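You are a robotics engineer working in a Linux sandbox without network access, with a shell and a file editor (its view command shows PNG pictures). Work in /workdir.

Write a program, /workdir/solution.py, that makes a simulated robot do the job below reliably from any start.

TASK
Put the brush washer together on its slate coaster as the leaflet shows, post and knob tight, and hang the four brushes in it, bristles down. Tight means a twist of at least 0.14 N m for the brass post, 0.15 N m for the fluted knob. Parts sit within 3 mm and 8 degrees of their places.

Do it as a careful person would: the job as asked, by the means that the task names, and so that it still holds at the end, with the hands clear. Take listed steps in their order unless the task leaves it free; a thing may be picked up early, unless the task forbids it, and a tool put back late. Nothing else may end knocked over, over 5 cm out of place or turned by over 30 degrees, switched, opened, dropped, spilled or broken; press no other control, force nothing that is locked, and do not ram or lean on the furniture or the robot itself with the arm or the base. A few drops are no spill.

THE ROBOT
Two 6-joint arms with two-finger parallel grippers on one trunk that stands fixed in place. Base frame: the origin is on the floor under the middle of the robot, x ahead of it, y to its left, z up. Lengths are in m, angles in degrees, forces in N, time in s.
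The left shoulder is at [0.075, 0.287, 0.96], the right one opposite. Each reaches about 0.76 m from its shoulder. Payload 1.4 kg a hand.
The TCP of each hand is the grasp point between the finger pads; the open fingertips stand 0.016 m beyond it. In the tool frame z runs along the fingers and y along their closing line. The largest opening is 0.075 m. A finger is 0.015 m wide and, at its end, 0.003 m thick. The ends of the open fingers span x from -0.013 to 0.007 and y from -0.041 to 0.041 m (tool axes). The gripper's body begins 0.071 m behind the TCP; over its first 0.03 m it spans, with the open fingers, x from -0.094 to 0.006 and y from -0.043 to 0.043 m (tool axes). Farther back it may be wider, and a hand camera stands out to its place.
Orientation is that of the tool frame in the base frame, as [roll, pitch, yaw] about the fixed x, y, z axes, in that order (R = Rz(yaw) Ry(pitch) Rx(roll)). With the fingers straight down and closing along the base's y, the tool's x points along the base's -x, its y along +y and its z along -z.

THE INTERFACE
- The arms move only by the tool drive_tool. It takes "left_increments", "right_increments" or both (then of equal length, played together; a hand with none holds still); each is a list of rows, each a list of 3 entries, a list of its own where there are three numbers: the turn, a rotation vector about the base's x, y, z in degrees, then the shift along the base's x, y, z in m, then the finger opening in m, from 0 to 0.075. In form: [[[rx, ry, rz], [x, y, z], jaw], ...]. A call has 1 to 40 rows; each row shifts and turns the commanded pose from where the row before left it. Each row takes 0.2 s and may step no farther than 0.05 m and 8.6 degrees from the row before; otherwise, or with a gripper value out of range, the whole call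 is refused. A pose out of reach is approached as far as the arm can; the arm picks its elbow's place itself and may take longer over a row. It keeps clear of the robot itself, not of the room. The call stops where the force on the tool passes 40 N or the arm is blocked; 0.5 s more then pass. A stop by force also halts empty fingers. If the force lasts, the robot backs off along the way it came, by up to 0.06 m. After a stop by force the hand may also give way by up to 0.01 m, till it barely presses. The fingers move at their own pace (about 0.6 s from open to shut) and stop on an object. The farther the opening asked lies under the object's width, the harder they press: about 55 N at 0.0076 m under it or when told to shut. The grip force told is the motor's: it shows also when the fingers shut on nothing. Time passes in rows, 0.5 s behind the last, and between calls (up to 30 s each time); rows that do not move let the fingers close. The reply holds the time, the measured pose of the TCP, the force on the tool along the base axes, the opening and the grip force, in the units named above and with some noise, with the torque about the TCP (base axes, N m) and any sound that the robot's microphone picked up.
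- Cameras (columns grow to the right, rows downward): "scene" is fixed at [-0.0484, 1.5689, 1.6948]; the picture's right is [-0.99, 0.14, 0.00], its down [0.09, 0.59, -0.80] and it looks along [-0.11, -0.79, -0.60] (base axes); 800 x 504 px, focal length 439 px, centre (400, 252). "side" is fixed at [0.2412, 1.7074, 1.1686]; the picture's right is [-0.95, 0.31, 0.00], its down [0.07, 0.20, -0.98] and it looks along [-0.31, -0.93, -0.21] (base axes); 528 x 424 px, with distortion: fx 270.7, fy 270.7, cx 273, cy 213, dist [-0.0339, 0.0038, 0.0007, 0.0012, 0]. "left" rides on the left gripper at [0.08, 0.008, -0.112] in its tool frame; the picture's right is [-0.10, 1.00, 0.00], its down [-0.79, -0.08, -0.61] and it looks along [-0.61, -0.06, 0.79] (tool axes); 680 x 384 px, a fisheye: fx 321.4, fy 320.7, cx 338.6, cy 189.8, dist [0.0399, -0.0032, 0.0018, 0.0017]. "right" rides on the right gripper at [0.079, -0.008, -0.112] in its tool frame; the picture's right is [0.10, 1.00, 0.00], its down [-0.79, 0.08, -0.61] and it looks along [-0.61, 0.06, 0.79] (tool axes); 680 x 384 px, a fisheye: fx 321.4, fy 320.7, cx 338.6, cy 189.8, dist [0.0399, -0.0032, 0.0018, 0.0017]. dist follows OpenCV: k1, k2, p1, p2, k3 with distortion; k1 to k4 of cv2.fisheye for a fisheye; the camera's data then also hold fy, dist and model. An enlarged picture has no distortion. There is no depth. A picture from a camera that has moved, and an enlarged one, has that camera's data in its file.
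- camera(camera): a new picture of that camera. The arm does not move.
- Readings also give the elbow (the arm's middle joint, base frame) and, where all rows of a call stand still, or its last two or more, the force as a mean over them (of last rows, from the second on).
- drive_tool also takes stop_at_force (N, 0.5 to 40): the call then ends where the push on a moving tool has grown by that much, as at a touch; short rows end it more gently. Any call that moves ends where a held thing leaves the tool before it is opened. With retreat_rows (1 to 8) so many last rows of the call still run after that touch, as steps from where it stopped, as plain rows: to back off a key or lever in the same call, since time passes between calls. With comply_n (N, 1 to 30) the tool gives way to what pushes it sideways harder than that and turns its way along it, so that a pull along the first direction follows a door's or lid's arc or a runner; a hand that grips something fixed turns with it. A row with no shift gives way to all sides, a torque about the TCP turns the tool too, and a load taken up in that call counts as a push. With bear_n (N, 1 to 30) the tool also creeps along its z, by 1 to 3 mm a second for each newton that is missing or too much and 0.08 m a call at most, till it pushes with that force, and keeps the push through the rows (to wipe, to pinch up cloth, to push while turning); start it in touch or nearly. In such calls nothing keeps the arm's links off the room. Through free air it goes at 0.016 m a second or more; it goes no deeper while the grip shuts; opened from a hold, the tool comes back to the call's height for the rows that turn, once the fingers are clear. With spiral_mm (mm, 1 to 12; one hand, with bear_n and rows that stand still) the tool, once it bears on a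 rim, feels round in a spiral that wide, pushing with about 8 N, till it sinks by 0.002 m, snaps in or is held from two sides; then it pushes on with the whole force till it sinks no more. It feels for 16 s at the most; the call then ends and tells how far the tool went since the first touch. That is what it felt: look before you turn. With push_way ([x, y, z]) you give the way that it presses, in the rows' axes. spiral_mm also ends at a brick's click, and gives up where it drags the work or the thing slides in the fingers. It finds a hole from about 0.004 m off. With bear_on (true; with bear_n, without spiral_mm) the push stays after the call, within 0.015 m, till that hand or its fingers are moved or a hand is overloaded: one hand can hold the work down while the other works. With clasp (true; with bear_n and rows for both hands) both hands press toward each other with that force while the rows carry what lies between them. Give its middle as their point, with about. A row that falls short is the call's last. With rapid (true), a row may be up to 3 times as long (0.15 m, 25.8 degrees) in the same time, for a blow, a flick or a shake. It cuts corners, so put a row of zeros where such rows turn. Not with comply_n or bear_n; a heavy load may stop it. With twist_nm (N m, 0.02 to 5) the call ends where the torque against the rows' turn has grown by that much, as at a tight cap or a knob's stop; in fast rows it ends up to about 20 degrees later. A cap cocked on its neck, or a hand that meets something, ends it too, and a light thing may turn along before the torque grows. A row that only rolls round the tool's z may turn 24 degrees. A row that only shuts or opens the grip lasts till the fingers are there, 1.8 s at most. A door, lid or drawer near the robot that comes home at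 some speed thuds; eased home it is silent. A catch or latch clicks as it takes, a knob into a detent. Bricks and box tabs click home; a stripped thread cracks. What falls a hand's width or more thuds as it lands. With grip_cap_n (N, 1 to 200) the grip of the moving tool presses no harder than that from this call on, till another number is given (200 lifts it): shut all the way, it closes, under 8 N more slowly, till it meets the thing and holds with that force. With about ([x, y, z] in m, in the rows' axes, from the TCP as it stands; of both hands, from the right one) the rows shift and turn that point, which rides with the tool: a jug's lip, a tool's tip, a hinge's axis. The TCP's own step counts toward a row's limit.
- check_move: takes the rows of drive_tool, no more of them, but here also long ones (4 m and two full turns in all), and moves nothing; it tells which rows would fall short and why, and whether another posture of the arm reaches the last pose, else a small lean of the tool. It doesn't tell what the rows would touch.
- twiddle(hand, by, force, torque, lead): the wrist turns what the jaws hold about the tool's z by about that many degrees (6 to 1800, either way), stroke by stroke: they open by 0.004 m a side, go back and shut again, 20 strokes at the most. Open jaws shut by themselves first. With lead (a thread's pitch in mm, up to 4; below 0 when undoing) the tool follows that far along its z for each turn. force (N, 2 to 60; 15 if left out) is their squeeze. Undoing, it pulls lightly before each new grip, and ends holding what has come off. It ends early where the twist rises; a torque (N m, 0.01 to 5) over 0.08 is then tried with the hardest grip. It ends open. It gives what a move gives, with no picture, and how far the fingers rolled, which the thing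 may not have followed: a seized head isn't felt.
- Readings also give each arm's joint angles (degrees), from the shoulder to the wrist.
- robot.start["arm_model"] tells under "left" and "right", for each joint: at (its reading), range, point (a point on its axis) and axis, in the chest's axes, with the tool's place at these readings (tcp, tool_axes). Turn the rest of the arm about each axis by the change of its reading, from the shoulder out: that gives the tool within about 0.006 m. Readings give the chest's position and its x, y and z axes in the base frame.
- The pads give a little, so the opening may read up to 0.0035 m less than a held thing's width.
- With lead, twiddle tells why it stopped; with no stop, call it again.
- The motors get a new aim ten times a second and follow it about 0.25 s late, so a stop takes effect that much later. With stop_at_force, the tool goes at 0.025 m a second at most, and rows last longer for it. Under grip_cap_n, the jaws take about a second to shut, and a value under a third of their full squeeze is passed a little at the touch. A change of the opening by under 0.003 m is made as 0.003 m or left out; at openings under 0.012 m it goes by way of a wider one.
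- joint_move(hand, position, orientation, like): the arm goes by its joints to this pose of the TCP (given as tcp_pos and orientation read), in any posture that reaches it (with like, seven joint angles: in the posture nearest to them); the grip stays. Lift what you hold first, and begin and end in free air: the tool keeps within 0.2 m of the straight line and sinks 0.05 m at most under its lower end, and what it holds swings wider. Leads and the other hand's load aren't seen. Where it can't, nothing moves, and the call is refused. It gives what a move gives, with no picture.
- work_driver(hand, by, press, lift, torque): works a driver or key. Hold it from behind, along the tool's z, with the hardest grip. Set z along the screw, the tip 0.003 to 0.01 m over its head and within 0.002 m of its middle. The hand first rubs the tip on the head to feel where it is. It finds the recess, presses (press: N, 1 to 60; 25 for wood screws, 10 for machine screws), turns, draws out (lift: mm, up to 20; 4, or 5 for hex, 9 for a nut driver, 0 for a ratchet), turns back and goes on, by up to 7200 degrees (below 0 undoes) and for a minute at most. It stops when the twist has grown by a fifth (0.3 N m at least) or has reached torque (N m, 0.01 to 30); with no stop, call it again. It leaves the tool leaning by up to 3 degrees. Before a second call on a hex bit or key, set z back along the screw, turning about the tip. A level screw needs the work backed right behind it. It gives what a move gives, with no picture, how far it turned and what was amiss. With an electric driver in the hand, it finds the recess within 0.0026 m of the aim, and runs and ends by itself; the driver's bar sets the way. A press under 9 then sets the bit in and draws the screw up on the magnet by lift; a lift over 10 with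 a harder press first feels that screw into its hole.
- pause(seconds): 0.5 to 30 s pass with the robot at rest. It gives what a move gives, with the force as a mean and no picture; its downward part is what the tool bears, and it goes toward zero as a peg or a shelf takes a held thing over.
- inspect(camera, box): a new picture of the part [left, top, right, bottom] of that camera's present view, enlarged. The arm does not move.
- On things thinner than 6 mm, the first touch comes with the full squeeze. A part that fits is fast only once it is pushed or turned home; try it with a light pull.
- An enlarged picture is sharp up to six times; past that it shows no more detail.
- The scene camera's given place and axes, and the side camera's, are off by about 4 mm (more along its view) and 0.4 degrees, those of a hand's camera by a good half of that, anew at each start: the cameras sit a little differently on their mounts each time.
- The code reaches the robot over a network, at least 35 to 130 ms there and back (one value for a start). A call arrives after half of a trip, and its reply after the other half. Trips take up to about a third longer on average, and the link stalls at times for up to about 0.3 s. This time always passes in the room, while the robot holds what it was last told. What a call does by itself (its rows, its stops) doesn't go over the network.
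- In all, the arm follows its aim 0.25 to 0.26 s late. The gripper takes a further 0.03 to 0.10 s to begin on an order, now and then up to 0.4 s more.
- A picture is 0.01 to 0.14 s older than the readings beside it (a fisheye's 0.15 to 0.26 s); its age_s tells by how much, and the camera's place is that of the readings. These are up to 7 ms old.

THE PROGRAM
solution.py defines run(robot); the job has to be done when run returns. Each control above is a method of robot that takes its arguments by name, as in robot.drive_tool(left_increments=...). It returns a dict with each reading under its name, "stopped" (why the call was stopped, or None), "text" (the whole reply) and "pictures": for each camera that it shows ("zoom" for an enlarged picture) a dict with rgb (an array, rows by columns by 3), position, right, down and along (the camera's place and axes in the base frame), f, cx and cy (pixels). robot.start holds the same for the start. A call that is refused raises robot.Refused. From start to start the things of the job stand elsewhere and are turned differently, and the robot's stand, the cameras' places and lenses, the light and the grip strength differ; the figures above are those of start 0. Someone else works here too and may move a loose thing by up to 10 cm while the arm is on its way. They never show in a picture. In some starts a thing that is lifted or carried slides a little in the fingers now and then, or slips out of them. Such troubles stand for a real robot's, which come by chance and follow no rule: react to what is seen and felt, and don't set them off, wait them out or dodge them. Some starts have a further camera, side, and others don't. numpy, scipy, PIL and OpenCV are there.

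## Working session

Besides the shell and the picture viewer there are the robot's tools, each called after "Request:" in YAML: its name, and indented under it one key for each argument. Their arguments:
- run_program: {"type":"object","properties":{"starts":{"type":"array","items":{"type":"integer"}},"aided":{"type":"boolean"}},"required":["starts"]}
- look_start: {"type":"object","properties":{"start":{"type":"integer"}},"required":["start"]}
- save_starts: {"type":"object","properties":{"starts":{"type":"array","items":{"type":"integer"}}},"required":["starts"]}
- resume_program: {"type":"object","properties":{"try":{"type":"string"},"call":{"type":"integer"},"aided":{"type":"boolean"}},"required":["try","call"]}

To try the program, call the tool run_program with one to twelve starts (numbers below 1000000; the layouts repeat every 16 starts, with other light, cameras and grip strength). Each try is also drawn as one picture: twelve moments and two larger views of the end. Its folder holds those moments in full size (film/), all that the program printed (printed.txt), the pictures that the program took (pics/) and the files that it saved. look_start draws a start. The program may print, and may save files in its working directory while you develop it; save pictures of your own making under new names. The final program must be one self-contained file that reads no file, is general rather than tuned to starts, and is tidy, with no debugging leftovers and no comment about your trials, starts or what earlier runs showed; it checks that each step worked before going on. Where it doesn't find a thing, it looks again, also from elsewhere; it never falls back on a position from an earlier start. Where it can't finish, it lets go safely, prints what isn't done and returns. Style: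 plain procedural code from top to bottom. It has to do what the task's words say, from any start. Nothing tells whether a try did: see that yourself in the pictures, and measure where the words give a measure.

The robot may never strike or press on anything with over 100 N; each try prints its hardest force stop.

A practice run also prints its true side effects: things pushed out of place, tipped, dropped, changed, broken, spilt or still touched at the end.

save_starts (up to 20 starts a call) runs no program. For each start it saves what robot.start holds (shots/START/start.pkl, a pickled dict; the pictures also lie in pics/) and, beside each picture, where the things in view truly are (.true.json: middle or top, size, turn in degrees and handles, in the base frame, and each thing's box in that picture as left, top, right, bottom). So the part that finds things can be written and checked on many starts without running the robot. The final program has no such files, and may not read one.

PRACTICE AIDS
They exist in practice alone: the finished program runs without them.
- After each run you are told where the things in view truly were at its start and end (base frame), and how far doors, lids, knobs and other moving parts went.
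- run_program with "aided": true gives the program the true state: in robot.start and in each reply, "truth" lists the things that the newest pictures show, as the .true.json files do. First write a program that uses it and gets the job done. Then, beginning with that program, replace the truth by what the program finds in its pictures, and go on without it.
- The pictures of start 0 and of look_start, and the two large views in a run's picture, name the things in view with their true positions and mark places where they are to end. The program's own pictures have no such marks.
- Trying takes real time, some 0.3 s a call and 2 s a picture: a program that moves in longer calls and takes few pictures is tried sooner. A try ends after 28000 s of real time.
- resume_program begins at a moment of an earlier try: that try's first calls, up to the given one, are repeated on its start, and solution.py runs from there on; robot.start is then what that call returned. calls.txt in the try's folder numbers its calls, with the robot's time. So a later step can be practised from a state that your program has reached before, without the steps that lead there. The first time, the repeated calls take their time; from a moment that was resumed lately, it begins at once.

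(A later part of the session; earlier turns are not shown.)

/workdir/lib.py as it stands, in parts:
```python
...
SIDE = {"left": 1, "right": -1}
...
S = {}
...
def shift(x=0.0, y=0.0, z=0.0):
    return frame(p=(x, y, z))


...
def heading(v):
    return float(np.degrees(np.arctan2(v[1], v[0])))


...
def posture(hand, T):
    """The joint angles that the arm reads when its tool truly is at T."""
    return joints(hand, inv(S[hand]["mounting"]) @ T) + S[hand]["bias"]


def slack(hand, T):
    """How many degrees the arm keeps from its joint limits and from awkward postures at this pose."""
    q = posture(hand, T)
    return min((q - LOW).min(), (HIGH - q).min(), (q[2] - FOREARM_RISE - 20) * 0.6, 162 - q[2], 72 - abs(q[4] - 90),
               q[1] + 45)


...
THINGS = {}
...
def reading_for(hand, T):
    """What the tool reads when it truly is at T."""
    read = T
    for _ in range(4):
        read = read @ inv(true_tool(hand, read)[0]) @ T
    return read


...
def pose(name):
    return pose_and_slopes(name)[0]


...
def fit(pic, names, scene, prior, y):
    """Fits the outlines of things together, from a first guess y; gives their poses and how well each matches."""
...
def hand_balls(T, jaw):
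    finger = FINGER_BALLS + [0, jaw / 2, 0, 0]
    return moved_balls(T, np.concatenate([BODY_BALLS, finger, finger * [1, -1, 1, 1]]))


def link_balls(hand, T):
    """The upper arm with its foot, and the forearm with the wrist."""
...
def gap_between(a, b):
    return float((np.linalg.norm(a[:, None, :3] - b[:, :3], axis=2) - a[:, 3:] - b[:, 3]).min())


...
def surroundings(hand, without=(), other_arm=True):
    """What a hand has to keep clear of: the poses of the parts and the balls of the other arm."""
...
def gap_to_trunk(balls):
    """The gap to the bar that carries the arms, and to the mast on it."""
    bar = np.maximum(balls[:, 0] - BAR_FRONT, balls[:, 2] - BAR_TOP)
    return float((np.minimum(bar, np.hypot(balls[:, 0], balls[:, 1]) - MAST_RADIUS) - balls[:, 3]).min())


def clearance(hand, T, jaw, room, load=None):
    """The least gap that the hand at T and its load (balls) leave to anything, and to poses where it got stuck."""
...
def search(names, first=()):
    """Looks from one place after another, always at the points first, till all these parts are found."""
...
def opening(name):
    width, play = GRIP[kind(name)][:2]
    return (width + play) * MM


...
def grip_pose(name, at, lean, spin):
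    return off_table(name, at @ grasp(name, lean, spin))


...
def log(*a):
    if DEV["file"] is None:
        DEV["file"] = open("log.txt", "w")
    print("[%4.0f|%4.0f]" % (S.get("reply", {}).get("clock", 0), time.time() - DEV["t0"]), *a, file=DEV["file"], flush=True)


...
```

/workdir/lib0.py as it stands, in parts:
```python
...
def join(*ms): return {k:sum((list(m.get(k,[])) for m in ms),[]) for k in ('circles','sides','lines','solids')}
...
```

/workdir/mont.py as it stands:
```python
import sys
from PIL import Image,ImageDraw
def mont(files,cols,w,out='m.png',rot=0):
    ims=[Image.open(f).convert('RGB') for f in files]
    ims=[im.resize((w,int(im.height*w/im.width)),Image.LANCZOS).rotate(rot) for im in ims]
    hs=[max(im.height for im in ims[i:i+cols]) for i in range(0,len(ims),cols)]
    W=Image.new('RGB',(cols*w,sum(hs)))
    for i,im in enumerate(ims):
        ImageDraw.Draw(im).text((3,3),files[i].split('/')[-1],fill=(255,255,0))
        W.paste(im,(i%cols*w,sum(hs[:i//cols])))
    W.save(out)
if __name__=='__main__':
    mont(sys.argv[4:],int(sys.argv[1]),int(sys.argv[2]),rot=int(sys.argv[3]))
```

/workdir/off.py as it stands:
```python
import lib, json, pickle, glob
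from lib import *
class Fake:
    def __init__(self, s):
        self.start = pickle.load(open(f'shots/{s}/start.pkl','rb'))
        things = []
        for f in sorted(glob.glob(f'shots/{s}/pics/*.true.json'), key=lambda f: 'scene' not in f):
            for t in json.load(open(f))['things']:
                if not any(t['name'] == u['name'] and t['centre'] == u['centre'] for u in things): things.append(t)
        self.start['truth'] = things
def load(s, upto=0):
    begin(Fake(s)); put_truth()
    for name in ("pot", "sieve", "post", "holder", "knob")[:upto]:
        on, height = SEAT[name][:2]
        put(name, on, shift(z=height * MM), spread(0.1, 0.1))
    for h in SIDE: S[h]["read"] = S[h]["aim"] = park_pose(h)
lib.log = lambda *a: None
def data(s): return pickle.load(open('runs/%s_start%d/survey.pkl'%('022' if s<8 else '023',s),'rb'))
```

Request:
run_program:
  starts: [28,29,30,31,32,34,35,40,33,36,37,38]
  aided: true

```text
start 28: the program ran to its end; ended at 814 s after 554 calls; force stops 0; side effects: none; picture: runs/029_start28/film.png
truly, at the start (base frame, m): slate coaster middle [0.455, -0.025, 0.751], turned 94.0 degrees; steel rinsing pot middle [0.358, 0.245, 0.768], turned -5.0 degrees; sieve plate middle [0.5, 0.206, 0.76], turned -160.0 degrees; brush holder middle [0.572, 0.521, 0.751], turned -167.0 degrees; wash brush middle [0.451, -0.188, 0.76], turned -83.0 degrees; wash brush middle [0.456, -0.232, 0.76], turned -83.0 degrees; wash brush middle [0.461, -0.275, 0.76], turned -83.0 degrees; wash brush middle [0.467, -0.319, 0.76], turned -83.0 degrees; brass post middle [0.42, 0.421, 0.788], turned -115.0 degrees; fluted knob middle [0.558, 0.062, 0.749], turned -175.0 degrees; post block middle [0.42, 0.421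, 0.752], turned -115.0 degrees; brush rest middle [0.459, -0.253, 0.751], turned 7.0 degrees
truly, at the end (base frame, m): slate coaster middle [0.455, -0.025, 0.751], turned 94.0 degrees; steel rinsing pot middle [0.456, -0.024, 0.784], turned -41.0 degrees; sieve plate middle [0.456, -0.024, 0.78], turned 179.0 degrees; brush holder middle [0.456, -0.025, 0.863], turned -39.0 degrees; wash brush middle [0.478, -0.042, 0.872], turned -67.0 degrees; wash brush middle [0.438, -0.046, 0.872], turned -87.0 degrees; wash brush middle [0.435, -0.006, 0.872], turned -69.0 degrees; wash brush middle [0.474, -0.003, 0.872], turned -59.0 degrees; brass post middle [0.456, -0.024, 0.842], turned 165.0 degrees; fluted knob middle [0.456, -0.024, 0.883], turned -27.0 degrees; post block middle [0.416, 0.419, 0.752], turned -115.0 degrees; brush rest middle [0.459, -0.254, 0.751], turned 7.0 degrees
The brush washer is together and the four brushes hang in it.

start 29: the program ran to its end; ended at 838 s after 664 calls; force stops 0; side effects: none; picture: runs/029_start29/film.png
truly, at the start (base frame, m): slate coaster middle [0.529, -0.11, 0.751], turned -69.0 degrees; steel rinsing pot middle [0.494, 0.204, 0.768], turned -176.0 degrees; sieve plate middle [0.477, 0.071, 0.76], turned 175.0 degrees; brush holder middle [0.433, 0.336, 0.751], turned 164.0 degrees; wash brush middle [0.396, -0.26, 0.76], turned -97.0 degrees; wash brush middle [0.391, -0.304, 0.76], turned -97.0 degrees; wash brush middle [0.386, -0.347, 0.76], turned -97.0 degrees; wash brush middle [0.381, -0.391, 0.76], turned -97.0 degrees; brass post middle [0.59, 0.235, 0.788], turned -83.0 degrees; fluted knob middle [0.563, 0.078, 0.749], turned -44.0 degrees; brush rest middle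 [0.389, -0.325, 0.751], turned -7.0 degrees; post block middle [0.59, 0.235, 0.752], turned -83.0 degrees
truly, at the end (base frame, m): slate coaster middle [0.529, -0.11, 0.751], turned -69.0 degrees; steel rinsing pot middle [0.529, -0.109, 0.784], turned -39.0 degrees; sieve plate middle [0.529, -0.109, 0.78], turned -33.0 degrees; brush holder middle [0.53, -0.109, 0.863], turned 104.0 degrees; wash brush middle [0.557, -0.102, 0.872], turned -74.0 degrees; wash brush middle [0.523, -0.081, 0.872], turned -65.0 degrees; wash brush middle [0.503, -0.116, 0.872], turned -62.0 degrees; wash brush middle [0.536, -0.136, 0.872], turned -79.0 degrees; brass post middle [0.529, -0.109, 0.842], turned 37.0 degrees; fluted knob middle [0.529, -0.109, 0.883], turned -67.0 degrees; brush rest middle [0.389, -0.324, 0.751], turned -6.0 degrees
The brush washer is together and the four brushes hang in it.

start 30: the program ran to its end; ended at 837 s after 624 calls; force stops 0; side effects: none; picture: runs/029_start30/film.png
truly, at the start (base frame, m): slate coaster middle [0.475, 0.067, 0.751], turned 7.0 degrees; steel rinsing pot middle [0.331, 0.259, 0.768], turned 78.0 degrees; sieve plate middle [0.56, 0.258, 0.76], turned -155.0 degrees; brush holder middle [0.39, 0.461, 0.751], turned 112.0 degrees; wash brush middle [0.487, -0.151, 0.76], turned -69.0 degrees; wash brush middle [0.503, -0.192, 0.76], turned -69.0 degrees; wash brush middle [0.519, -0.233, 0.76], turned -69.0 degrees; wash brush middle [0.535, -0.274, 0.76], turned -69.0 degrees; brass post middle [0.416, 0.361, 0.788], turned -98.0 degrees; fluted knob middle [0.422, -0.068, 0.749], turned 49.0 degrees; post block middle [0.416, 0.361, 0.752], turned -98.0 degrees; brush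 rest middle [0.511, -0.213, 0.751], turned 21.0 degrees; leaflet middle [0.753, 0.294, 0.873], turned -83.0 degrees
truly, at the end (base frame, m): slate coaster middle [0.475, 0.067, 0.751], turned 7.0 degrees; steel rinsing pot middle [0.475, 0.067, 0.784], turned -23.0 degrees; sieve plate middle [0.475, 0.067, 0.78], turned 118.0 degrees; brush holder middle [0.475, 0.067, 0.863], turned -155.0 degrees; wash brush middle [0.486, 0.042, 0.872], turned -23.0 degrees; wash brush middle [0.449, 0.055, 0.872], turned -22.0 degrees; wash brush middle [0.462, 0.093, 0.872], turned -23.0 degrees; wash brush middle [0.5, 0.079, 0.872], turned -21.0 degrees; brass post middle [0.475, 0.067, 0.842], turned 115.0 degrees; fluted knob middle [0.475, 0.067, 0.883], turned -159.0 degrees; post block middle [0.41, 0.361, 0.752], turned -98.0 degrees
brush 2: the brush 2 is not where it was
The brush washer is together and the four brushes hang in it.

start 31: the program ran to its end; ended at 616 s after 425 calls; force stops 0; side effects: none; picture: runs/029_start31/film.png
truly, at the start (base frame, m): slate coaster middle [0.425, 0.005, 0.751], turned -106.0 degrees; steel rinsing pot middle [0.228, 0.175, 0.768], turned -58.0 degrees; sieve plate middle [0.378, 0.208, 0.76], turned -12.0 degrees; brush holder middle [0.212, 0.33, 0.751], turned -174.0 degrees; wash brush middle [0.449, -0.187, 0.76], turned -114.0 degrees; wash brush middle [0.431, -0.227, 0.76], turned -114.0 degrees; wash brush middle [0.413, -0.268, 0.76], turned -114.0 degrees; wash brush middle [0.395, -0.308, 0.76], turned -114.0 degrees; brass post middle [0.331, 0.32, 0.788], turned -115.0 degrees; fluted knob middle [0.254, 0.021, 0.749], turned -88.0 degrees; post block middle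 [0.331, 0.32, 0.752], turned -115.0 degrees; brush rest middle [0.422, -0.248, 0.751], turned -24.0 degrees; leaflet middle [0.652, 0.227, 0.873], turned -85.0 degrees
truly, at the end (base frame, m): slate coaster middle [0.425, 0.005, 0.751], turned -106.0 degrees; steel rinsing pot middle [0.425, 0.005, 0.784], turned 12.0 degrees; sieve plate middle [0.426, 0.005, 0.78], turned 104.0 degrees; brush holder middle [0.212, 0.33, 0.751], turned -174.0 degrees; wash brush middle [0.449, -0.187, 0.76], turned -114.0 degrees; wash brush middle [0.431, -0.227, 0.76], turned -114.0 degrees; wash brush middle [0.413, -0.268, 0.76], turned -114.0 degrees; wash brush middle [0.395, -0.308, 0.76], turned -114.0 degrees; brass post middle [0.425, 0.005, 0.842], turned -42.0 degrees; fluted knob middle [0.254, 0.021, 0.749], turned -88.0 degrees; post block middle [0.323, 0.32, 0.752], turned -115.0 degrees; brush rest middle [0.422, -0.248, 0.751], turned -24.0 degrees
post: the post is not in the hand as it should be
post: could not find the post
holder: no way to carry the holder
holder: no way to carry the holder
holder: no way to carry the holder
holder: no way to carry the holder
holder: no way to carry the holder
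holder: no way to carry the holder
holder: no way to carry the holder
holder: no way to carry the holder
Stopped: gave up on the holder. Not done: holder, knob, brush 1, brush 2, brush 3, brush 4.

start 32: the program ran to its end; ended at 801 s after 586 calls; force stops 0; side effects: none; picture: runs/029_start32/film.png
truly, at the start (base frame, m): slate coaster middle [0.388, -0.022, 0.751], turned 1.0 degrees; steel rinsing pot middle [0.593, -0.163, 0.768], turned -94.0 degrees; sieve plate middle [0.557, -0.002, 0.76], turned 24.0 degrees; brush holder middle [0.438, 0.276, 0.751], turned 58.0 degrees; wash brush middle [0.487, -0.272, 0.76], turned -97.0 degrees; wash brush middle [0.482, -0.316, 0.76], turned -97.0 degrees; wash brush middle [0.476, -0.36, 0.76], turned -97.0 degrees; wash brush middle [0.47, -0.403, 0.76], turned -97.0 degrees; brass post middle [0.599, 0.276, 0.788], turned -87.0 degrees; fluted knob middle [0.489, -0.187, 0.749], turned -84.0 degrees; brush rest middle [0.479, -0.338, 0.751], turned -7.0 degrees; post block middle [0.599, 0.276, 0.752], turned -87.0 degrees
truly, at the end (base frame, m): slate coaster middle [0.388, -0.022, 0.751], turned 1.0 degrees; steel rinsing pot middle [0.388, -0.022, 0.784], turned -147.0 degrees; sieve plate middle [0.388, -0.022, 0.78], turned -45.0 degrees; brush holder middle [0.388, -0.022, 0.863], turned 166.0 degrees; wash brush middle [0.395, 0.006, 0.872], turned -23.0 degrees; wash brush middle [0.381, -0.048, 0.872], turned 8.0 degrees; wash brush middle [0.361, -0.014, 0.872], turned -83.0 degrees; wash brush middle [0.416, -0.029, 0.872], turned -72.0 degrees; brass post middle [0.388, -0.022, 0.842], turned 163.0 degrees; fluted knob middle [0.388, -0.022, 0.883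], turned 54.0 degrees; brush rest middle [0.478, -0.339, 0.751], turned -8.0 degrees
The brush washer is together and the four brushes hang in it.

start 34: the program ran to its end; ended at 746 s after 544 calls; force stops 0; side effects: none; picture: runs/029_start34/film.png
truly, at the start (base frame, m): slate coaster middle [0.35, 0.003, 0.751], turned 74.0 degrees; steel rinsing pot middle [0.304, 0.358, 0.768], turned 173.0 degrees; sieve plate middle [0.388, 0.171, 0.76], turned -73.0 degrees; brush holder middle [0.316, 0.538, 0.751], turned -95.0 degrees; wash brush middle [0.414, -0.187, 0.76], turned -85.0 degrees; wash brush middle [0.417, -0.231, 0.76], turned -85.0 degrees; wash brush middle [0.421, -0.275, 0.76], turned -85.0 degrees; wash brush middle [0.424, -0.318, 0.76], turned -85.0 degrees; brass post middle [0.432, 0.397, 0.788], turned -62.0 degrees; fluted knob middle [0.474, 0.0, 0.749], turned 1.0 degrees; brush rest middle [0.419, -0.253, 0.751], turned 5.0 degrees; post block middle [0.432, 0.397, 0.752], turned -62.0 degrees; leaflet middle [0.608, 0.316, 0.873], turned -83.0 degrees
truly, at the end (base frame, m): slate coaster middle [0.35, 0.003, 0.751], turned 74.0 degrees; steel rinsing pot middle [0.35, 0.004, 0.784], turned -169.0 degrees; sieve plate middle [0.35, 0.004, 0.78], turned 3.0 degrees; brush holder middle [0.351, 0.004, 0.863], turned 140.0 degrees; wash brush middle [0.329, 0.022, 0.872], turned -10.0 degrees; wash brush middle [0.372, -0.014, 0.872], turned -8.0 degrees; wash brush middle [0.332, -0.017, 0.872], turned -3.0 degrees; wash brush middle [0.369, 0.025, 0.872], turned -16.0 degrees; brass post middle [0.35, 0.004, 0.842], turned -24.0 degrees; fluted knob middle [0.35, 0.004, 0.883], turned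 -80.0 degrees; post block middle [0.426, 0.395, 0.752], turned -62.0 degrees; brush rest middle [0.419, -0.253, 0.751], turned 5.0 degrees; leaflet middle [0.608, 0.316, 0.873], turned -83.0 degrees
The brush washer is together and the four brushes hang in it.

start 35: the program ran to its end; ended at 789 s after 602 calls; force stops 0; side effects: none; picture: runs/029_start35/film.png
truly, at the start (base frame, m): slate coaster middle [0.238, 0.044, 0.751], turned 83.0 degrees; steel rinsing pot middle [0.227, 0.236, 0.768], turned 118.0 degrees; sieve plate middle [0.467, 0.116, 0.76], turned 8.0 degrees; brush holder middle [0.441, 0.516, 0.751], turned 179.0 degrees; wash brush middle [0.433, -0.179, 0.76], turned -97.0 degrees; wash brush middle [0.427, -0.222, 0.76], turned -97.0 degrees; wash brush middle [0.422, -0.266, 0.76], turned -97.0 degrees; wash brush middle [0.417, -0.31, 0.76], turned -97.0 degrees; brass post middle [0.34, 0.284, 0.788], turned -90.0 degrees; fluted knob middle [0.401, -0.049, 0.749], turned -168.0 degrees; post block middle [0.34, 0.284, 0.752], turned -90.0 degrees; brush rest middle [0.425, -0.244, 0.751], turned -7.0 degrees; leaflet middle [0.646, 0.391, 0.873], turned -85.0 degrees
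truly, at the end (base frame, m): slate coaster middle [0.238, 0.044, 0.751], turned 82.0 degrees; steel rinsing pot middle [0.239, 0.043, 0.784], turned -106.0 degrees; sieve plate middle [0.238, 0.044, 0.78], turned 95.0 degrees; brush holder middle [0.239, 0.043, 0.863], turned 90.0 degrees; wash brush middle [0.239, 0.071, 0.872], turned 22.0 degrees; wash brush middle [0.267, 0.043, 0.872], turned -2.0 degrees; wash brush middle [0.211, 0.043, 0.872], turned 22.0 degrees; wash brush middle [0.238, 0.015, 0.872], turned 22.0 degrees; brass post middle [0.239, 0.043, 0.842], turned 10.0 degrees; fluted knob middle [0.239, 0.043, 0.883], turned 135.0 degrees; post block middle [0.334, 0.284, 0.752], turned -90.0 degrees; leaflet middle [0.646, 0.391, 0.873], turned -85.0 degrees; brush rest middle [0.425, -0.242, 0.751], turned -6.0 degrees
knob: a pose was out of reach of the left arm
brush 2: the brush 2 could not be put in with that grip
The brush washer is together and the four brushes hang in it.

start 40: the program ran to its end; ended at 699 s after 514 calls; force stops 0; side effects: none; picture: runs/029_start40/film.png
truly, at the start (base frame, m): slate coaster middle [0.429, 0.033, 0.751], turned 65.0 degrees; steel rinsing pot middle [0.245, 0.229, 0.768], turned 127.0 degrees; sieve plate middle [0.381, 0.319, 0.76], turned -100.0 degrees; brush holder middle [0.346, 0.621, 0.751], turned -39.0 degrees; wash brush middle [0.449, -0.11, 0.76], turned -107.0 degrees; wash brush middle [0.436, -0.152, 0.76], turned -107.0 degrees; wash brush middle [0.423, -0.194, 0.76], turned -107.0 degrees; wash brush middle [0.41, -0.236, 0.76], turned -107.0 degrees; brass post middle [0.414, 0.442, 0.788], turned -57.0 degrees; fluted knob middle [0.213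, 0.088, 0.749], turned -9.0 degrees; post block middle [0.414, 0.442, 0.752], turned -57.0 degrees; leaflet middle [0.628, 0.416, 0.873], turned -78.0 degrees; brush rest middle [0.429, -0.173, 0.751], turned -17.0 degrees
truly, at the end (base frame, m): slate coaster middle [0.429, 0.033, 0.751], turned 65.0 degrees; steel rinsing pot middle [0.429, 0.032, 0.784], turned 82.0 degrees; sieve plate middle [0.429, 0.033, 0.78], turned -144.0 degrees; brush holder middle [0.429, 0.033, 0.863], turned 70.0 degrees; wash brush middle [0.419, 0.007, 0.872], turned -98.0 degrees; wash brush middle [0.403, 0.042, 0.872], turned -50.0 degrees; wash brush middle [0.455, 0.023, 0.872], turned -45.0 degrees; wash brush middle [0.438, 0.06, 0.872], turned -44.0 degrees; brass post middle [0.429, 0.032, 0.842], turned -129.0 degrees; fluted knob middle [0.429, 0.032, 0.883], turned 110.0 degrees; post block middle [0.409, 0.44, 0.752], turned -57.0 degrees; leaflet middle [0.628, 0.416, 0.873], turned -78.0 degrees; brush rest middle [0.429, -0.174, 0.751], turned -17.0 degrees
The brush washer is together and the four brushes hang in it.

start 33: the program ran to its end; ended at 822 s after 560 calls; force stops 0; side effects: none; picture: runs/029_start33/film.png
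truly, at the start (base frame, m): slate coaster middle [0.323, 0.071, 0.751], turned 25.0 degrees; steel rinsing pot middle [0.283, 0.27, 0.768], turned 178.0 degrees; sieve plate middle [0.54, 0.122, 0.76], turned 137.0 degrees; brush holder middle [0.369, 0.433, 0.751], turned -172.0 degrees; wash brush middle [0.422, -0.112, 0.76], turned -85.0 degrees; wash brush middle [0.426, -0.156, 0.76], turned -85.0 degrees; wash brush middle [0.429, -0.2, 0.76], turned -85.0 degrees; wash brush middle [0.433, -0.244, 0.76], turned -85.0 degrees; brass post middle [0.466, 0.339, 0.788], turned -52.0 degrees; fluted knob middle [0.579, -0.057, 0.749], turned -153.0 degrees; post block middle [0.466, 0.339, 0.752], turned -52.0 degrees; brush rest middle [0.427, -0.178, 0.751], turned 5.0 degrees; leaflet middle [0.702, 0.439, 0.873], turned -98.0 degrees
truly, at the end (base frame, m): slate coaster middle [0.323, 0.071, 0.751], turned 25.0 degrees; steel rinsing pot middle [0.323, 0.071, 0.784], turned 103.0 degrees; sieve plate middle [0.322, 0.071, 0.78], turned 61.0 degrees; brush holder middle [0.323, 0.071, 0.863], turned -86.0 degrees; wash brush middle [0.351, 0.074, 0.872], turned -49.0 degrees; wash brush middle [0.295, 0.069, 0.872], turned -29.0 degrees; wash brush middle [0.325, 0.044, 0.872], turned -26.0 degrees; wash brush middle [0.321, 0.1, 0.872], turned -66.0 degrees; brass post middle [0.323, 0.071, 0.842], turned 174.0 degrees; fluted knob middle [0.323, 0.071, 0.883], turned 8.0 degrees; post block middle [0.46, 0.338, 0.752], turned -53.0 degrees; leaflet middle [0.702, 0.439, 0.873], turned -98.0 degrees
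pot: the pot is not where it was
The brush washer is together and the four brushes hang in it.

start 36: the program ran to its end; ended at 863 s after 634 calls; force stops 0; side effects: none; picture: runs/029_start36/film.png
truly, at the start (base frame, m): slate coaster middle [0.385, 0.06, 0.751], turned -43.0 degrees; steel rinsing pot middle [0.331, 0.241, 0.768], turned 101.0 degrees; sieve plate middle [0.472, 0.268, 0.76], turned 76.0 degrees; brush holder middle [0.361, 0.384, 0.751], turned 165.0 degrees; wash brush middle [0.554, -0.111, 0.76], turned -92.0 degrees; wash brush middle [0.552, -0.154, 0.76], turned -92.0 degrees; wash brush middle [0.55, -0.198, 0.76], turned -92.0 degrees; wash brush middle [0.548, -0.242, 0.76], turned -92.0 degrees; brass post middle [0.522, 0.371, 0.788], turned -130.0 degrees; fluted knob middle [0.601, -0.001, 0.749], turned 171.0 degrees; post block middle [0.522, 0.371, 0.752], turned -130.0 degrees; brush rest middle [0.551, -0.176, 0.751], turned -2.0 degrees; leaflet middle [0.717, 0.271, 0.873], turned -91.0 degrees
truly, at the end (base frame, m): slate coaster middle [0.384, 0.06, 0.751], turned -44.0 degrees; steel rinsing pot middle [0.384, 0.059, 0.784], turned -123.0 degrees; sieve plate middle [0.384, 0.059, 0.78], turned -179.0 degrees; brush holder middle [0.384, 0.06, 0.863], turned 87.0 degrees; wash brush middle [0.385, 0.088, 0.872], turned -67.0 degrees; wash brush middle [0.412, 0.059, 0.872], turned -68.0 degrees; wash brush middle [0.382, 0.032, 0.872], turned -69.0 degrees; wash brush middle [0.355, 0.062, 0.872], turned -69.0 degrees; brass post middle [0.384, 0.059, 0.842], turned -55.0 degrees; fluted knob middle [0.384, 0.059, 0.883], turned 162.0 degrees; post block middle [0.516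, 0.371, 0.752], turned -129.0 degrees
brush 4: no clear way for the right arm
brush 4: no clear way for the right arm
brush 4: no clear way for the right arm
The brush washer is together and the four brushes hang in it.

start 37: the program ran to its end; ended at 701 s after 547 calls; force stops 0; side effects: none; picture: runs/029_start37/film.png
truly, at the start (base frame, m): slate coaster middle [0.384, 0.067, 0.751], turned -92.0 degrees; steel rinsing pot middle [0.309, 0.235, 0.768], turned 4.0 degrees; sieve plate middle [0.512, 0.232, 0.76], turned -8.0 degrees; brush holder middle [0.455, 0.458, 0.751], turned -123.0 degrees; wash brush middle [0.378, -0.152, 0.76], turned -122.0 degrees; wash brush middle [0.355, -0.189, 0.76], turned -122.0 degrees; wash brush middle [0.332, -0.227, 0.76], turned -122.0 degrees; wash brush middle [0.309, -0.264, 0.76], turned -122.0 degrees; brass post middle [0.51, 0.36, 0.788], turned -90.0 degrees; fluted knob middle [0.52, -0.063, 0.749], turned -55.0 degrees; brush rest middle [0.343, -0.208, 0.751], turned -32.0 degrees; post block middle [0.51, 0.36, 0.752], turned -90.0 degrees
truly, at the end (base frame, m): slate coaster middle [0.384, 0.067, 0.751], turned -93.0 degrees; steel rinsing pot middle [0.385, 0.068, 0.784], turned -50.0 degrees; sieve plate middle [0.384, 0.068, 0.78], turned -93.0 degrees; brush holder middle [0.385, 0.068, 0.863], turned -14.0 degrees; wash brush middle [0.412, 0.06, 0.872], turned -39.0 degrees; wash brush middle [0.358, 0.075, 0.872], turned -51.0 degrees; wash brush middle [0.378, 0.041, 0.872], turned -45.0 degrees; wash brush middle [0.392, 0.095, 0.872], turned -42.0 degrees; brass post middle [0.385, 0.068, 0.842], turned 132.0 degrees; fluted knob middle [0.385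, 0.068, 0.883], turned 104.0 degrees; post block middle [0.504, 0.359, 0.752], turned -90.0 degrees; brush rest middle [0.343, -0.207, 0.751], turned -31.0 degrees
pot: the coaster is not where it was
The brush washer is together and the four brushes hang in it.

start 38: the program ran to its end; ended at 886 s after 660 calls; force stops 0; side effects: none; picture: runs/029_start38/film.png
truly, at the start (base frame, m): slate coaster middle [0.47, -0.202, 0.751], turned -4.0 degrees; steel rinsing pot middle [0.277, -0.153, 0.768], turned -99.0 degrees; sieve plate middle [0.407, 0.01, 0.76], turned -104.0 degrees; brush holder middle [0.288, 0.088, 0.751], turned -81.0 degrees; wash brush middle [0.432, -0.369, 0.76], turned -87.0 degrees; wash brush middle [0.434, -0.413, 0.76], turned -87.0 degrees; wash brush middle [0.436, -0.457, 0.76], turned -87.0 degrees; wash brush middle [0.438, -0.501, 0.76], turned -87.0 degrees; brass post middle [0.558, 0.105, 0.788], turned -87.0 degrees; fluted knob middle [0.313, -0.326, 0.749], turned 98.0 degrees; brush rest middle [0.435, -0.435, 0.751], turned 3.0 degrees; post block middle [0.558, 0.105, 0.752], turned -87.0 degrees
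truly, at the end (base frame, m): slate coaster middle [0.47, -0.201, 0.751], turned -4.0 degrees; steel rinsing pot middle [0.469, -0.201, 0.784], turned 81.0 degrees; sieve plate middle [0.469, -0.201, 0.78], turned 91.0 degrees; brush holder middle [0.469, -0.202, 0.863], turned -52.0 degrees; wash brush middle [0.491, -0.184, 0.872], turned -110.0 degrees; wash brush middle [0.447, -0.219, 0.872], turned -114.0 degrees; wash brush middle [0.453, -0.179, 0.872], turned -69.0 degrees; wash brush middle [0.486, -0.223, 0.872], turned -27.0 degrees; brass post middle [0.469, -0.201, 0.842], turned 97.0 degrees; fluted knob middle [0.469, -0.201, 0.883], turned 151.0 degrees; brush rest middle [0.434, -0.435, 0.751], turned 3.0 degrees
brush 1: the fingers missed the brush 1
brush 2: the fingers missed the brush 2
brush 3: a pose was out of reach of the right arm
brush 3: the brush 3 could not be put in with that grip
brush 4: the brush 4 could not be put in with that grip
The brush washer is together and the four brushes hang in it.
```

```bash
cd /workdir; grep -h LEAFLET runs/029*/log.txt | head -5; n=$(grep -n "TROUBLE post the post is not in" runs/029_start31/log.txt | cut -d: -f1); sed -n "$((n-22)),$((n+6))p" runs/029_start31/log.txt | cut -c1-190; ./lg 029_start31 "truth:| fit| case|step|stroke" 160 | awk '/TROUBLE post the post is not in/{f=1} f' | head -24
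```

```text
[ 177| 467]   fit095 left x2.7 sur 1 sieve 0.87/647 d0.1mm 0.0deg | pot 0.95/666 d0.4mm 0.0deg | coaster 0.82/479 d0.5mm 0.0deg
[ 177| 467]          truth: sieve [-4.  6.  0.] z808 tilt 0/0 yaw -26.0 | pot [-4.  6.  0.] z756 tilt 0/0 yaw -119.0 | coaster [-3.  5.  0.] z740 tilt 0/0 yaw -106.0
[ 177| 467]    lowered 47.5 [ 0.77 48.26  0.21]
[ 179| 470]    step 23.3 [-0.14 -1.56 26.5 ] 0.5 lag [ 1.9  -0.95 -1.49] [0.3, 0.8, -0.1]
[ 180| 472]    step 23.3 [-0.55 -0.61 23.22] 0.4 lag [ 2.63 -1.09 -1.43] [-0.1, 0.5, 0.1]
[ 180| 475]   fit096 left x2.5 sur 1 sieve 0.97/289 d0.1mm 0.1deg | pot 0.94/837 d0.6mm 0.1deg | coaster 0.82/666 d0.6mm 0.1deg
[ 180| 475]          truth: sieve [-4.  5.  0.] z783 tilt 1/0 yaw -26.0 | pot [-4.  6.  0.] z756 tilt 0/0 yaw -119.0 | coaster [-3.  5.  0.] z740 tilt 0/0 yaw -106.0
[ 180| 475]    lowered 23.3 [ 0.61 23.01  0.46]
[ 181| 478]    step -1.0 [-0.32  0.04  0.23] 0.4 lag [ 2.16 -1.04 -2.34] [0.5, -1.0, 1.4]
[ 181| 480]   fit097 left x2.3 sur 3 sieve 0.92/132 d0.2mm 0.2deg | pot 0.89/896 d1.3mm 0.0deg | coaster 0.83/725 d1.3mm 0.0deg
[ 181| 480]          truth: sieve [-4.  5.  0.] z760 tilt 0/0 yaw -26.0 | pot [-4.  6.  0.] z756 tilt 0/0 yaw -119.0 | coaster [-3.  5.  0.] z740 tilt 0/0 yaw -106.0
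[ 181| 480]    lowered -1.0 [0.56 0.19 0.27]
[ 184| 485]   fit098 left x2.9 sur 5 sieve 0.94/318 d2.5mm 0.3deg | pot 0.91/938 d2.0mm 0.2deg | coaster 0.83/603 d2.0mm 0.2deg
[ 184| 485]          truth: sieve [-4.  5.  0.] z760 tilt 0/0 yaw -26.0 | pot [-4.  6.  0.] z756 tilt 0/0 yaw -119.0 | coaster [-3.  5.  0.] z740 tilt 0/0 yaw -106.0
[ 184| 485] placed sieve True [0.54 0.2  0.08]
[ 184| 485] CHECKPOINT sieve clock 183.5
[ 184| 486] plan post (np.float64(0.5680698569783377), 'left', 15, 330) (np.float64(0.5680698569783377), 'left', 15, 330)
[ 189| 495]   fit099 left x4.2 sur 3 post 0.87/446 d1.2mm 0.2deg
[ 189| 495]          truth: post [-9.  5.  2.] z746 tilt 0/0 yaw -115.0
[ 190| 499]   fit100 left x3.1 sur 6 post 0.91/470 d1.8mm 0.1deg
[ 190| 499]          truth: post [-9.  6.  2.] z746 tilt 0/0 yaw -115.0
[ 192| 502] gripped post 0.0149 [-0.22 -0.   -0.27 -0.12  0.2   0.34]
[ 194| 505] TROUBLE post the post is not in the hand as it should be
[ 194| 505] CHECKPOINT trouble193 clock 193.7
[ 199| 518]   fit101 left x1.0 sur 0 fingers left 0.95/258 d0.1mm 0.0deg
[ 199| 518]   fit102 left x1.0 sur 3 coaster 0.79/252 d1.7mm 0.1deg | holder 0.83/54 d1.1mm 0.1deg | knob 0.75/60 d0.8mm 0.1deg | brush 3 0.68/90 d0.8mm 0.2deg | brush 4 0.54/63 d0.8mm 0.2de
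[ 199| 518]          truth: coaster [-3.  5.  0.] z740 tilt 0/0 yaw -106.0 | holder [-8.  5.  0.] z740 tilt 0/0 yaw -174.0 | knob [-5.  4.  0.] z740 tilt 0/0 yaw -88.0 | brush 3 [-2.  5.  0.
[ 202| 524]   fit103 left x1.0 sur 1 fingers left 0.92/256 d0.2mm 0.0deg
[ 202| 524]   fit104 left x1.0 sur 2 coaster 0.80/353 d2.0mm 0.2deg | knob 0.88/42 d1.7mm 0.2deg | brush 1 0.75/99 d2.3mm 0.2deg | brush 2 0.73/94 d2.2mm 0.2deg | brush 3 0.72/54 d2.1mm 0.2d
[ 194| 505] TROUBLE post the post is not in the hand as it should be
[ 194| 505] CHECKPOINT trouble193 clock 193.7
[ 341| 821] TROUBLE post could not find the post
[ 341| 821] CHECKPOINT trouble340 clock 340.7
[ 391| 927] found post [318.64 319.98 747.04] [-0.01 0.01 1. ]
[ 391| 928] plan post ((0.631), 'left', 15, 330) ((0.631), 'left', 15, 330)
[ 400| 945] gripped post 0.012 [-0.52 -0.11 -0.2 -1.26 0.38 0.27]
[ 414| 987] lowered 6.5 [0.27 7.4 0.04]
[ 417| 998] lowered 4.0 [0.15 5.73 0.33]
[ 419|1005] placed post True [0.41 5.68 0.34]
[ 419|1005] CHECKPOINT post clock 419.1
[ 536|1301] CHECKPOINT postdown clock 536.1
[ 558|1349] CHECKPOINT posttight clock 557.7
[ 558|1350] plan holder (inf, None, None, None) (inf, None, None, None)
[ 558|1350] TROUBLE holder no way to carry the holder
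[ 558|1350] CHECKPOINT trouble557 clock 557.7
[ 568|1370] found holder [203.67 334.62 740.03] [0. 0. 1.]
[ 568|1371] plan holder (inf, None, None, None) (inf, None, None, None)
[ 568|1371] TROUBLE holder no way to carry the holder
[ 568|1371] CHECKPOINT trouble568 clock 568.2
[ 575|1384] found holder [203.45 334.56 740.01] [-0. 0. 1.]
[ 575|1385] plan holder (inf, None, None, None) (inf, None, None, None)
[ 575|1385] TROUBLE holder no way to carry the holder
[ 575|1385] CHECKPOINT trouble574 clock 574.6
```

```bash
cd /workdir; n=$(grep -n "gripped post 0.012" runs/029_start31/log.txt | cut -d: -f1); sed -n "$((n-4)),$((n+4))p" runs/029_start31/log.txt | cut -c1-190; f=$(sed -n "$((n-2)),$((n+3))p" runs/029_start31/log.txt | grep -o "fit[0-9]*" | head -2); python3 mont.py 2 500 0 $(for x in $f; do echo runs/029_start31/$x.jpg; done); grep -h "gripped post" runs/02[79]*/log.txt | awk '{print $(NF-7>0?0:0)}' | sed -E 's/.*post ([0-9.]+).*/\1/' | tr '\n' ' '
```

```text
[ 395| 936]          truth: post [  4.   0. -17.] z764 tilt 1/0 yaw -117.0
[ 397| 940]   case022 ['post'] ['0.58 s8', '0.59 s19', '0.58 s19', '0.48 s6', '0.47 s5', '0.48 s6']
[ 397| 940]   fit216 left x3.1 sur 8 post 0.58/462 d3.0mm 0.5deg
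[ 397| 940]          truth: post [  4.   0. -16.] z764 tilt 1/0 yaw -117.0
[ 400| 945] gripped post 0.0125 [-0.52 -0.11 -0.2  -1.26  0.38  0.27]
[ 402| 951]   case023 ['post'] ['0.46 s5', '0.42 s6', '0.45 s7', '0.33 s14', '0.44 s3', '0.42 s6']
[ 402| 951]   fit217 left x2.6 sur 5 post 0.46/429 d3.2mm 2.8deg
[ 402| 952]   case024 ['post'] ['0.47 s4', '0.48 s6', '0.36 s6', '0.41 s21', '0.40 s2', '0.41 s9']
[ 402| 952]   fit218 left x2.6 sur 4 post 0.47/395 d6.0mm 1.1deg
0.015 0.0148 0.0146 0.015 0.0149 0.0151 0.0149 0.0147 0.015 0.0148 0.0149 0.0148 0.015 0.0152 0.0148 0.0149 0.0125 0.0149 0.015 0.0147 0.015 0.0148 0.0148 0.0148 0.015 
```

View /workdir/m.png

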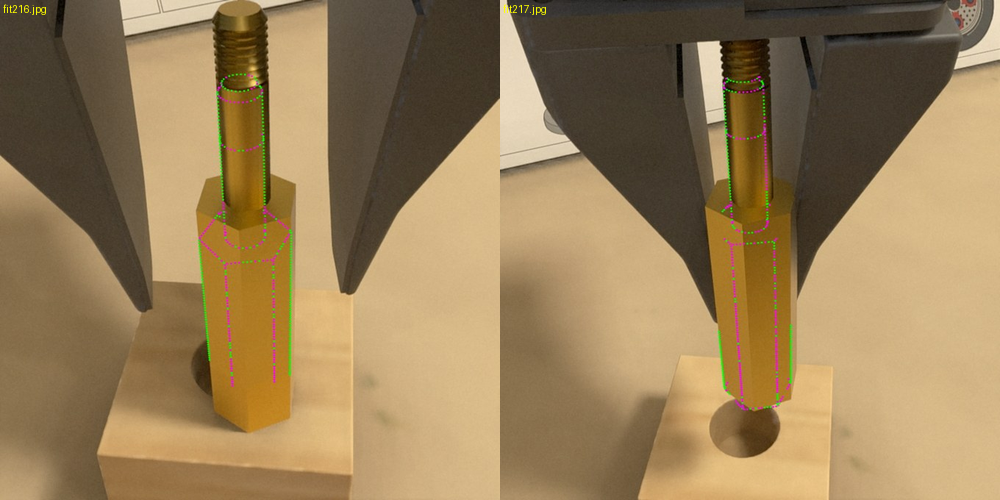

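```bash
cd /workdir; cat > t2.py <<'E'
import re,glob,collections,numpy as np
st=collections.defaultdict(list)
for f in glob.glob('runs/02[79]*/log.txt'):
    L=open(f).read().splitlines()
    for a,b in zip(L,L[1:]):
        m=re.search(r'fit(\d+) \w+ x([0-9.]+) sur (\d+) (.*)',a)
        if m and float(m[2])>1.05 and 'truth:' in b:
            parts=m[4].split(' | ')
            for i,p in enumerate(parts):
                q=re.match(r'([a-z]+)( \w+)? ([0-9.]+)/',p)
                st[(q[1],'alone' if len(parts)==1 else 'first' if i==0 else 'mark')].append((float(q[3]),f[5:16],m[1]))
for k,v in sorted(st.items()):
    v.sort(); x=np.array([a[0] for a in v])
    print(k,len(v),np.percentile(x,[1,5,50]).round(2),' '.join('%.2f:%s:%s'%(a,b[2:].replace('_start','_'),c) for a,b,c in v[:5]))
E
python3 t2.py
cat > t.py <<'E'
from off import *
import time
lib.log=print
def ck(path):
    st, th, clock = pickle.load(open(path,'rb')); S.clear(); S.update(st); THINGS.clear(); THINGS.update(th)
    for h in SIDE: S[h].setdefault("barred",[])
ck('runs/029_start31/ck_trouble568.pkl'); THINGS['holder']['lost']=False
at=pose('holder'); room=surroundings('left',['holder'],other_arm=False)
print(S['left']['bias'], S['left']['mounting'][:3,3])
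res=[]
for lean in range(-40,45,5):
  for yaw in range(-180,180,10):
    T=grip_pose('holder',at,lean,yaw-heading(at[:3,0]))
    ps=[T, T @ shift(z=-0.03), T @ shift(z=-0.06), shift(z=0.04) @ T]
    sl=min(slack('left',P) for P in ps)
    if sl>0: res.append((min(clearance('left',P,opening('holder'),room) for P in ps),sl,lean,yaw,T))
for r in sorted(res,key=lambda r:-r[0])[:10]:
    T=r[4]; b=hand_balls(T,opening('holder')); 
    print(round(r[0],4),round(r[1],1),r[2:4],'true bar %.3f read bar %.3f own %.3f'%(gap_to_trunk(b),gap_to_trunk(hand_balls(reading_for('left',T),opening('holder'))),gap_between(b,link_balls('left',T)[0])),posture('left',T).round())
E
python3 t.py
```

```text
('brush', 'alone') 572 [0.66 0.76 0.89] 0.53:7_25:125 0.65:7_22:026 0.65:7_22:163 0.65:7_24:010 0.65:7_27:010
('brush', 'first') 833 [0.69 0.77 0.92] 0.67:7_23:193 0.68:7_23:158 0.68:9_38:208 0.68:9_38:210 0.69:7_18:140
('coaster', 'alone') 25 [0.81 0.82 0.89] 0.81:7_23:006 0.82:9_28:006 0.83:7_17:006 0.86:7_16:006 0.86:7_22:011
('coaster', 'mark') 1295 [0.73 0.79 0.86] 0.68:9_35:081 0.69:7_24:035 0.70:9_35:086 0.71:9_35:085 0.71:9_35:087
('holder', 'alone') 146 [0.84 0.87 0.92] 0.79:9_28:035 0.84:7_22:079 0.84:7_23:094 0.84:7_23:095 0.85:7_22:076
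('holder', 'first') 188 [0.83 0.85 0.93] 0.77:7_22:085 0.82:7_22:084 0.83:7_22:082 0.83:7_22:083 0.84:7_22:080
('holder', 'mark') 833 [0.7  0.77 0.88] 0.55:7_22:187 0.62:9_38:172 0.62:9_38:173 0.64:9_38:174 0.68:9_38:175
('knob', 'alone') 113 [0.73 0.79 0.88] 0.63:7_21:013 0.73:9_36:090 0.75:9_36:089 0.77:7_25:094 0.77:9_36:088
('knob', 'first') 495 [0.74 0.76 0.86] 0.71:9_28:107 0.73:7_22:107 0.73:9_28:114 0.73:9_36:091 0.74:7_17:133
('post', 'alone') 123 [0.64 0.78 0.9 ] 0.58:9_31:216 0.63:9_31:215 0.66:9_31:214 0.71:7_17:007 0.74:9_37:008
('post', 'first') 481 [0.82 0.87 0.93] 0.75:7_23:078 0.75:7_23:079 0.79:7_23:076 0.81:7_23:075 0.82:7_22:062
('post', 'mark') 188 [0.7  0.79 0.92] 0.67:7_23:103 0.69:7_17:114 0.70:9_28:095 0.70:9_30:091 0.72:9_40:084
('pot', 'alone') 122 [0.81 0.85 0.93] 0.76:9_38:007 0.81:7_17:058 0.83:7_23:017 0.84:7_17:056 0.84:7_17:057
('pot', 'first') 154 [0.82 0.86 0.94] 0.79:7_23:055 0.81:7_23:054 0.83:7_23:053 0.83:7_26:042 0.84:7_17:066
('pot', 'mark') 2090 [0.8  0.86 0.94] 0.53:7_19:160 0.56:7_19:159 0.63:9_35:141 0.70:9_29:135 0.75:7_17:149
('sieve', 'alone') 124 [0.84 0.87 0.93] 0.84:7_22:043 0.84:9_35:007 0.85:7_22:044 0.86:7_23:057 0.87:7_17:067
('sieve', 'first') 209 [0.77 0.8  0.94] 0.69:7_19:076 0.74:7_23:064 0.77:7_22:050 0.77:9_28:054 0.78:7_26:053
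[-0.09 -0.63  0.52 -0.76 -1.11  1.25] [ 0.01  0.   -0.  ]
0.0115 27.5 (-35, 60) true bar 0.015 read bar 0.021 own 0.067 [-35.  39. 127.  46.  75.  23.]
0.0115 25.4 (-35, 50) true bar 0.016 read bar 0.023 own 0.065 [-30.  40. 125.  48.  78.  18.]
0.0115 23.7 (-35, 40) true bar 0.018 read bar 0.024 own 0.063 [-26.  41. 123.  50.  81.  13.]
0.0115 25.4 (-35, -60) true bar 0.015 read bar 0.018 own 0.074 [ 21.  35. 137.  37. 110. -32.]
0.0109 30.4 (-30, 60) true bar 0.011 read bar 0.019 own 0.064 [-34.  34. 132.  42.  77.  25.]
0.0109 21.8 (-30, -60) true bar 0.011 read bar 0.014 own 0.072 [ 20.  30. 140.  34. 107. -35.]
0.0104 29.5 (-35, -50) true bar 0.016 read bar 0.020 own 0.071 [ 17.  37. 133.  41. 107. -27.]
0.0093 29.4 (-30, 50) true bar 0.009 read bar 0.017 own 0.060 [-29.  35. 129.  44.  79.  20.]
0.0093 25.6 (-30, -50) true bar 0.009 read bar 0.013 own 0.069 [ 15.  32. 136.  37. 105. -30.]
0.0079 27.9 (-30, 40) true bar 0.008 read bar 0.015 own 0.058 [-25.  36. 127.  46.  82.  15.]
```

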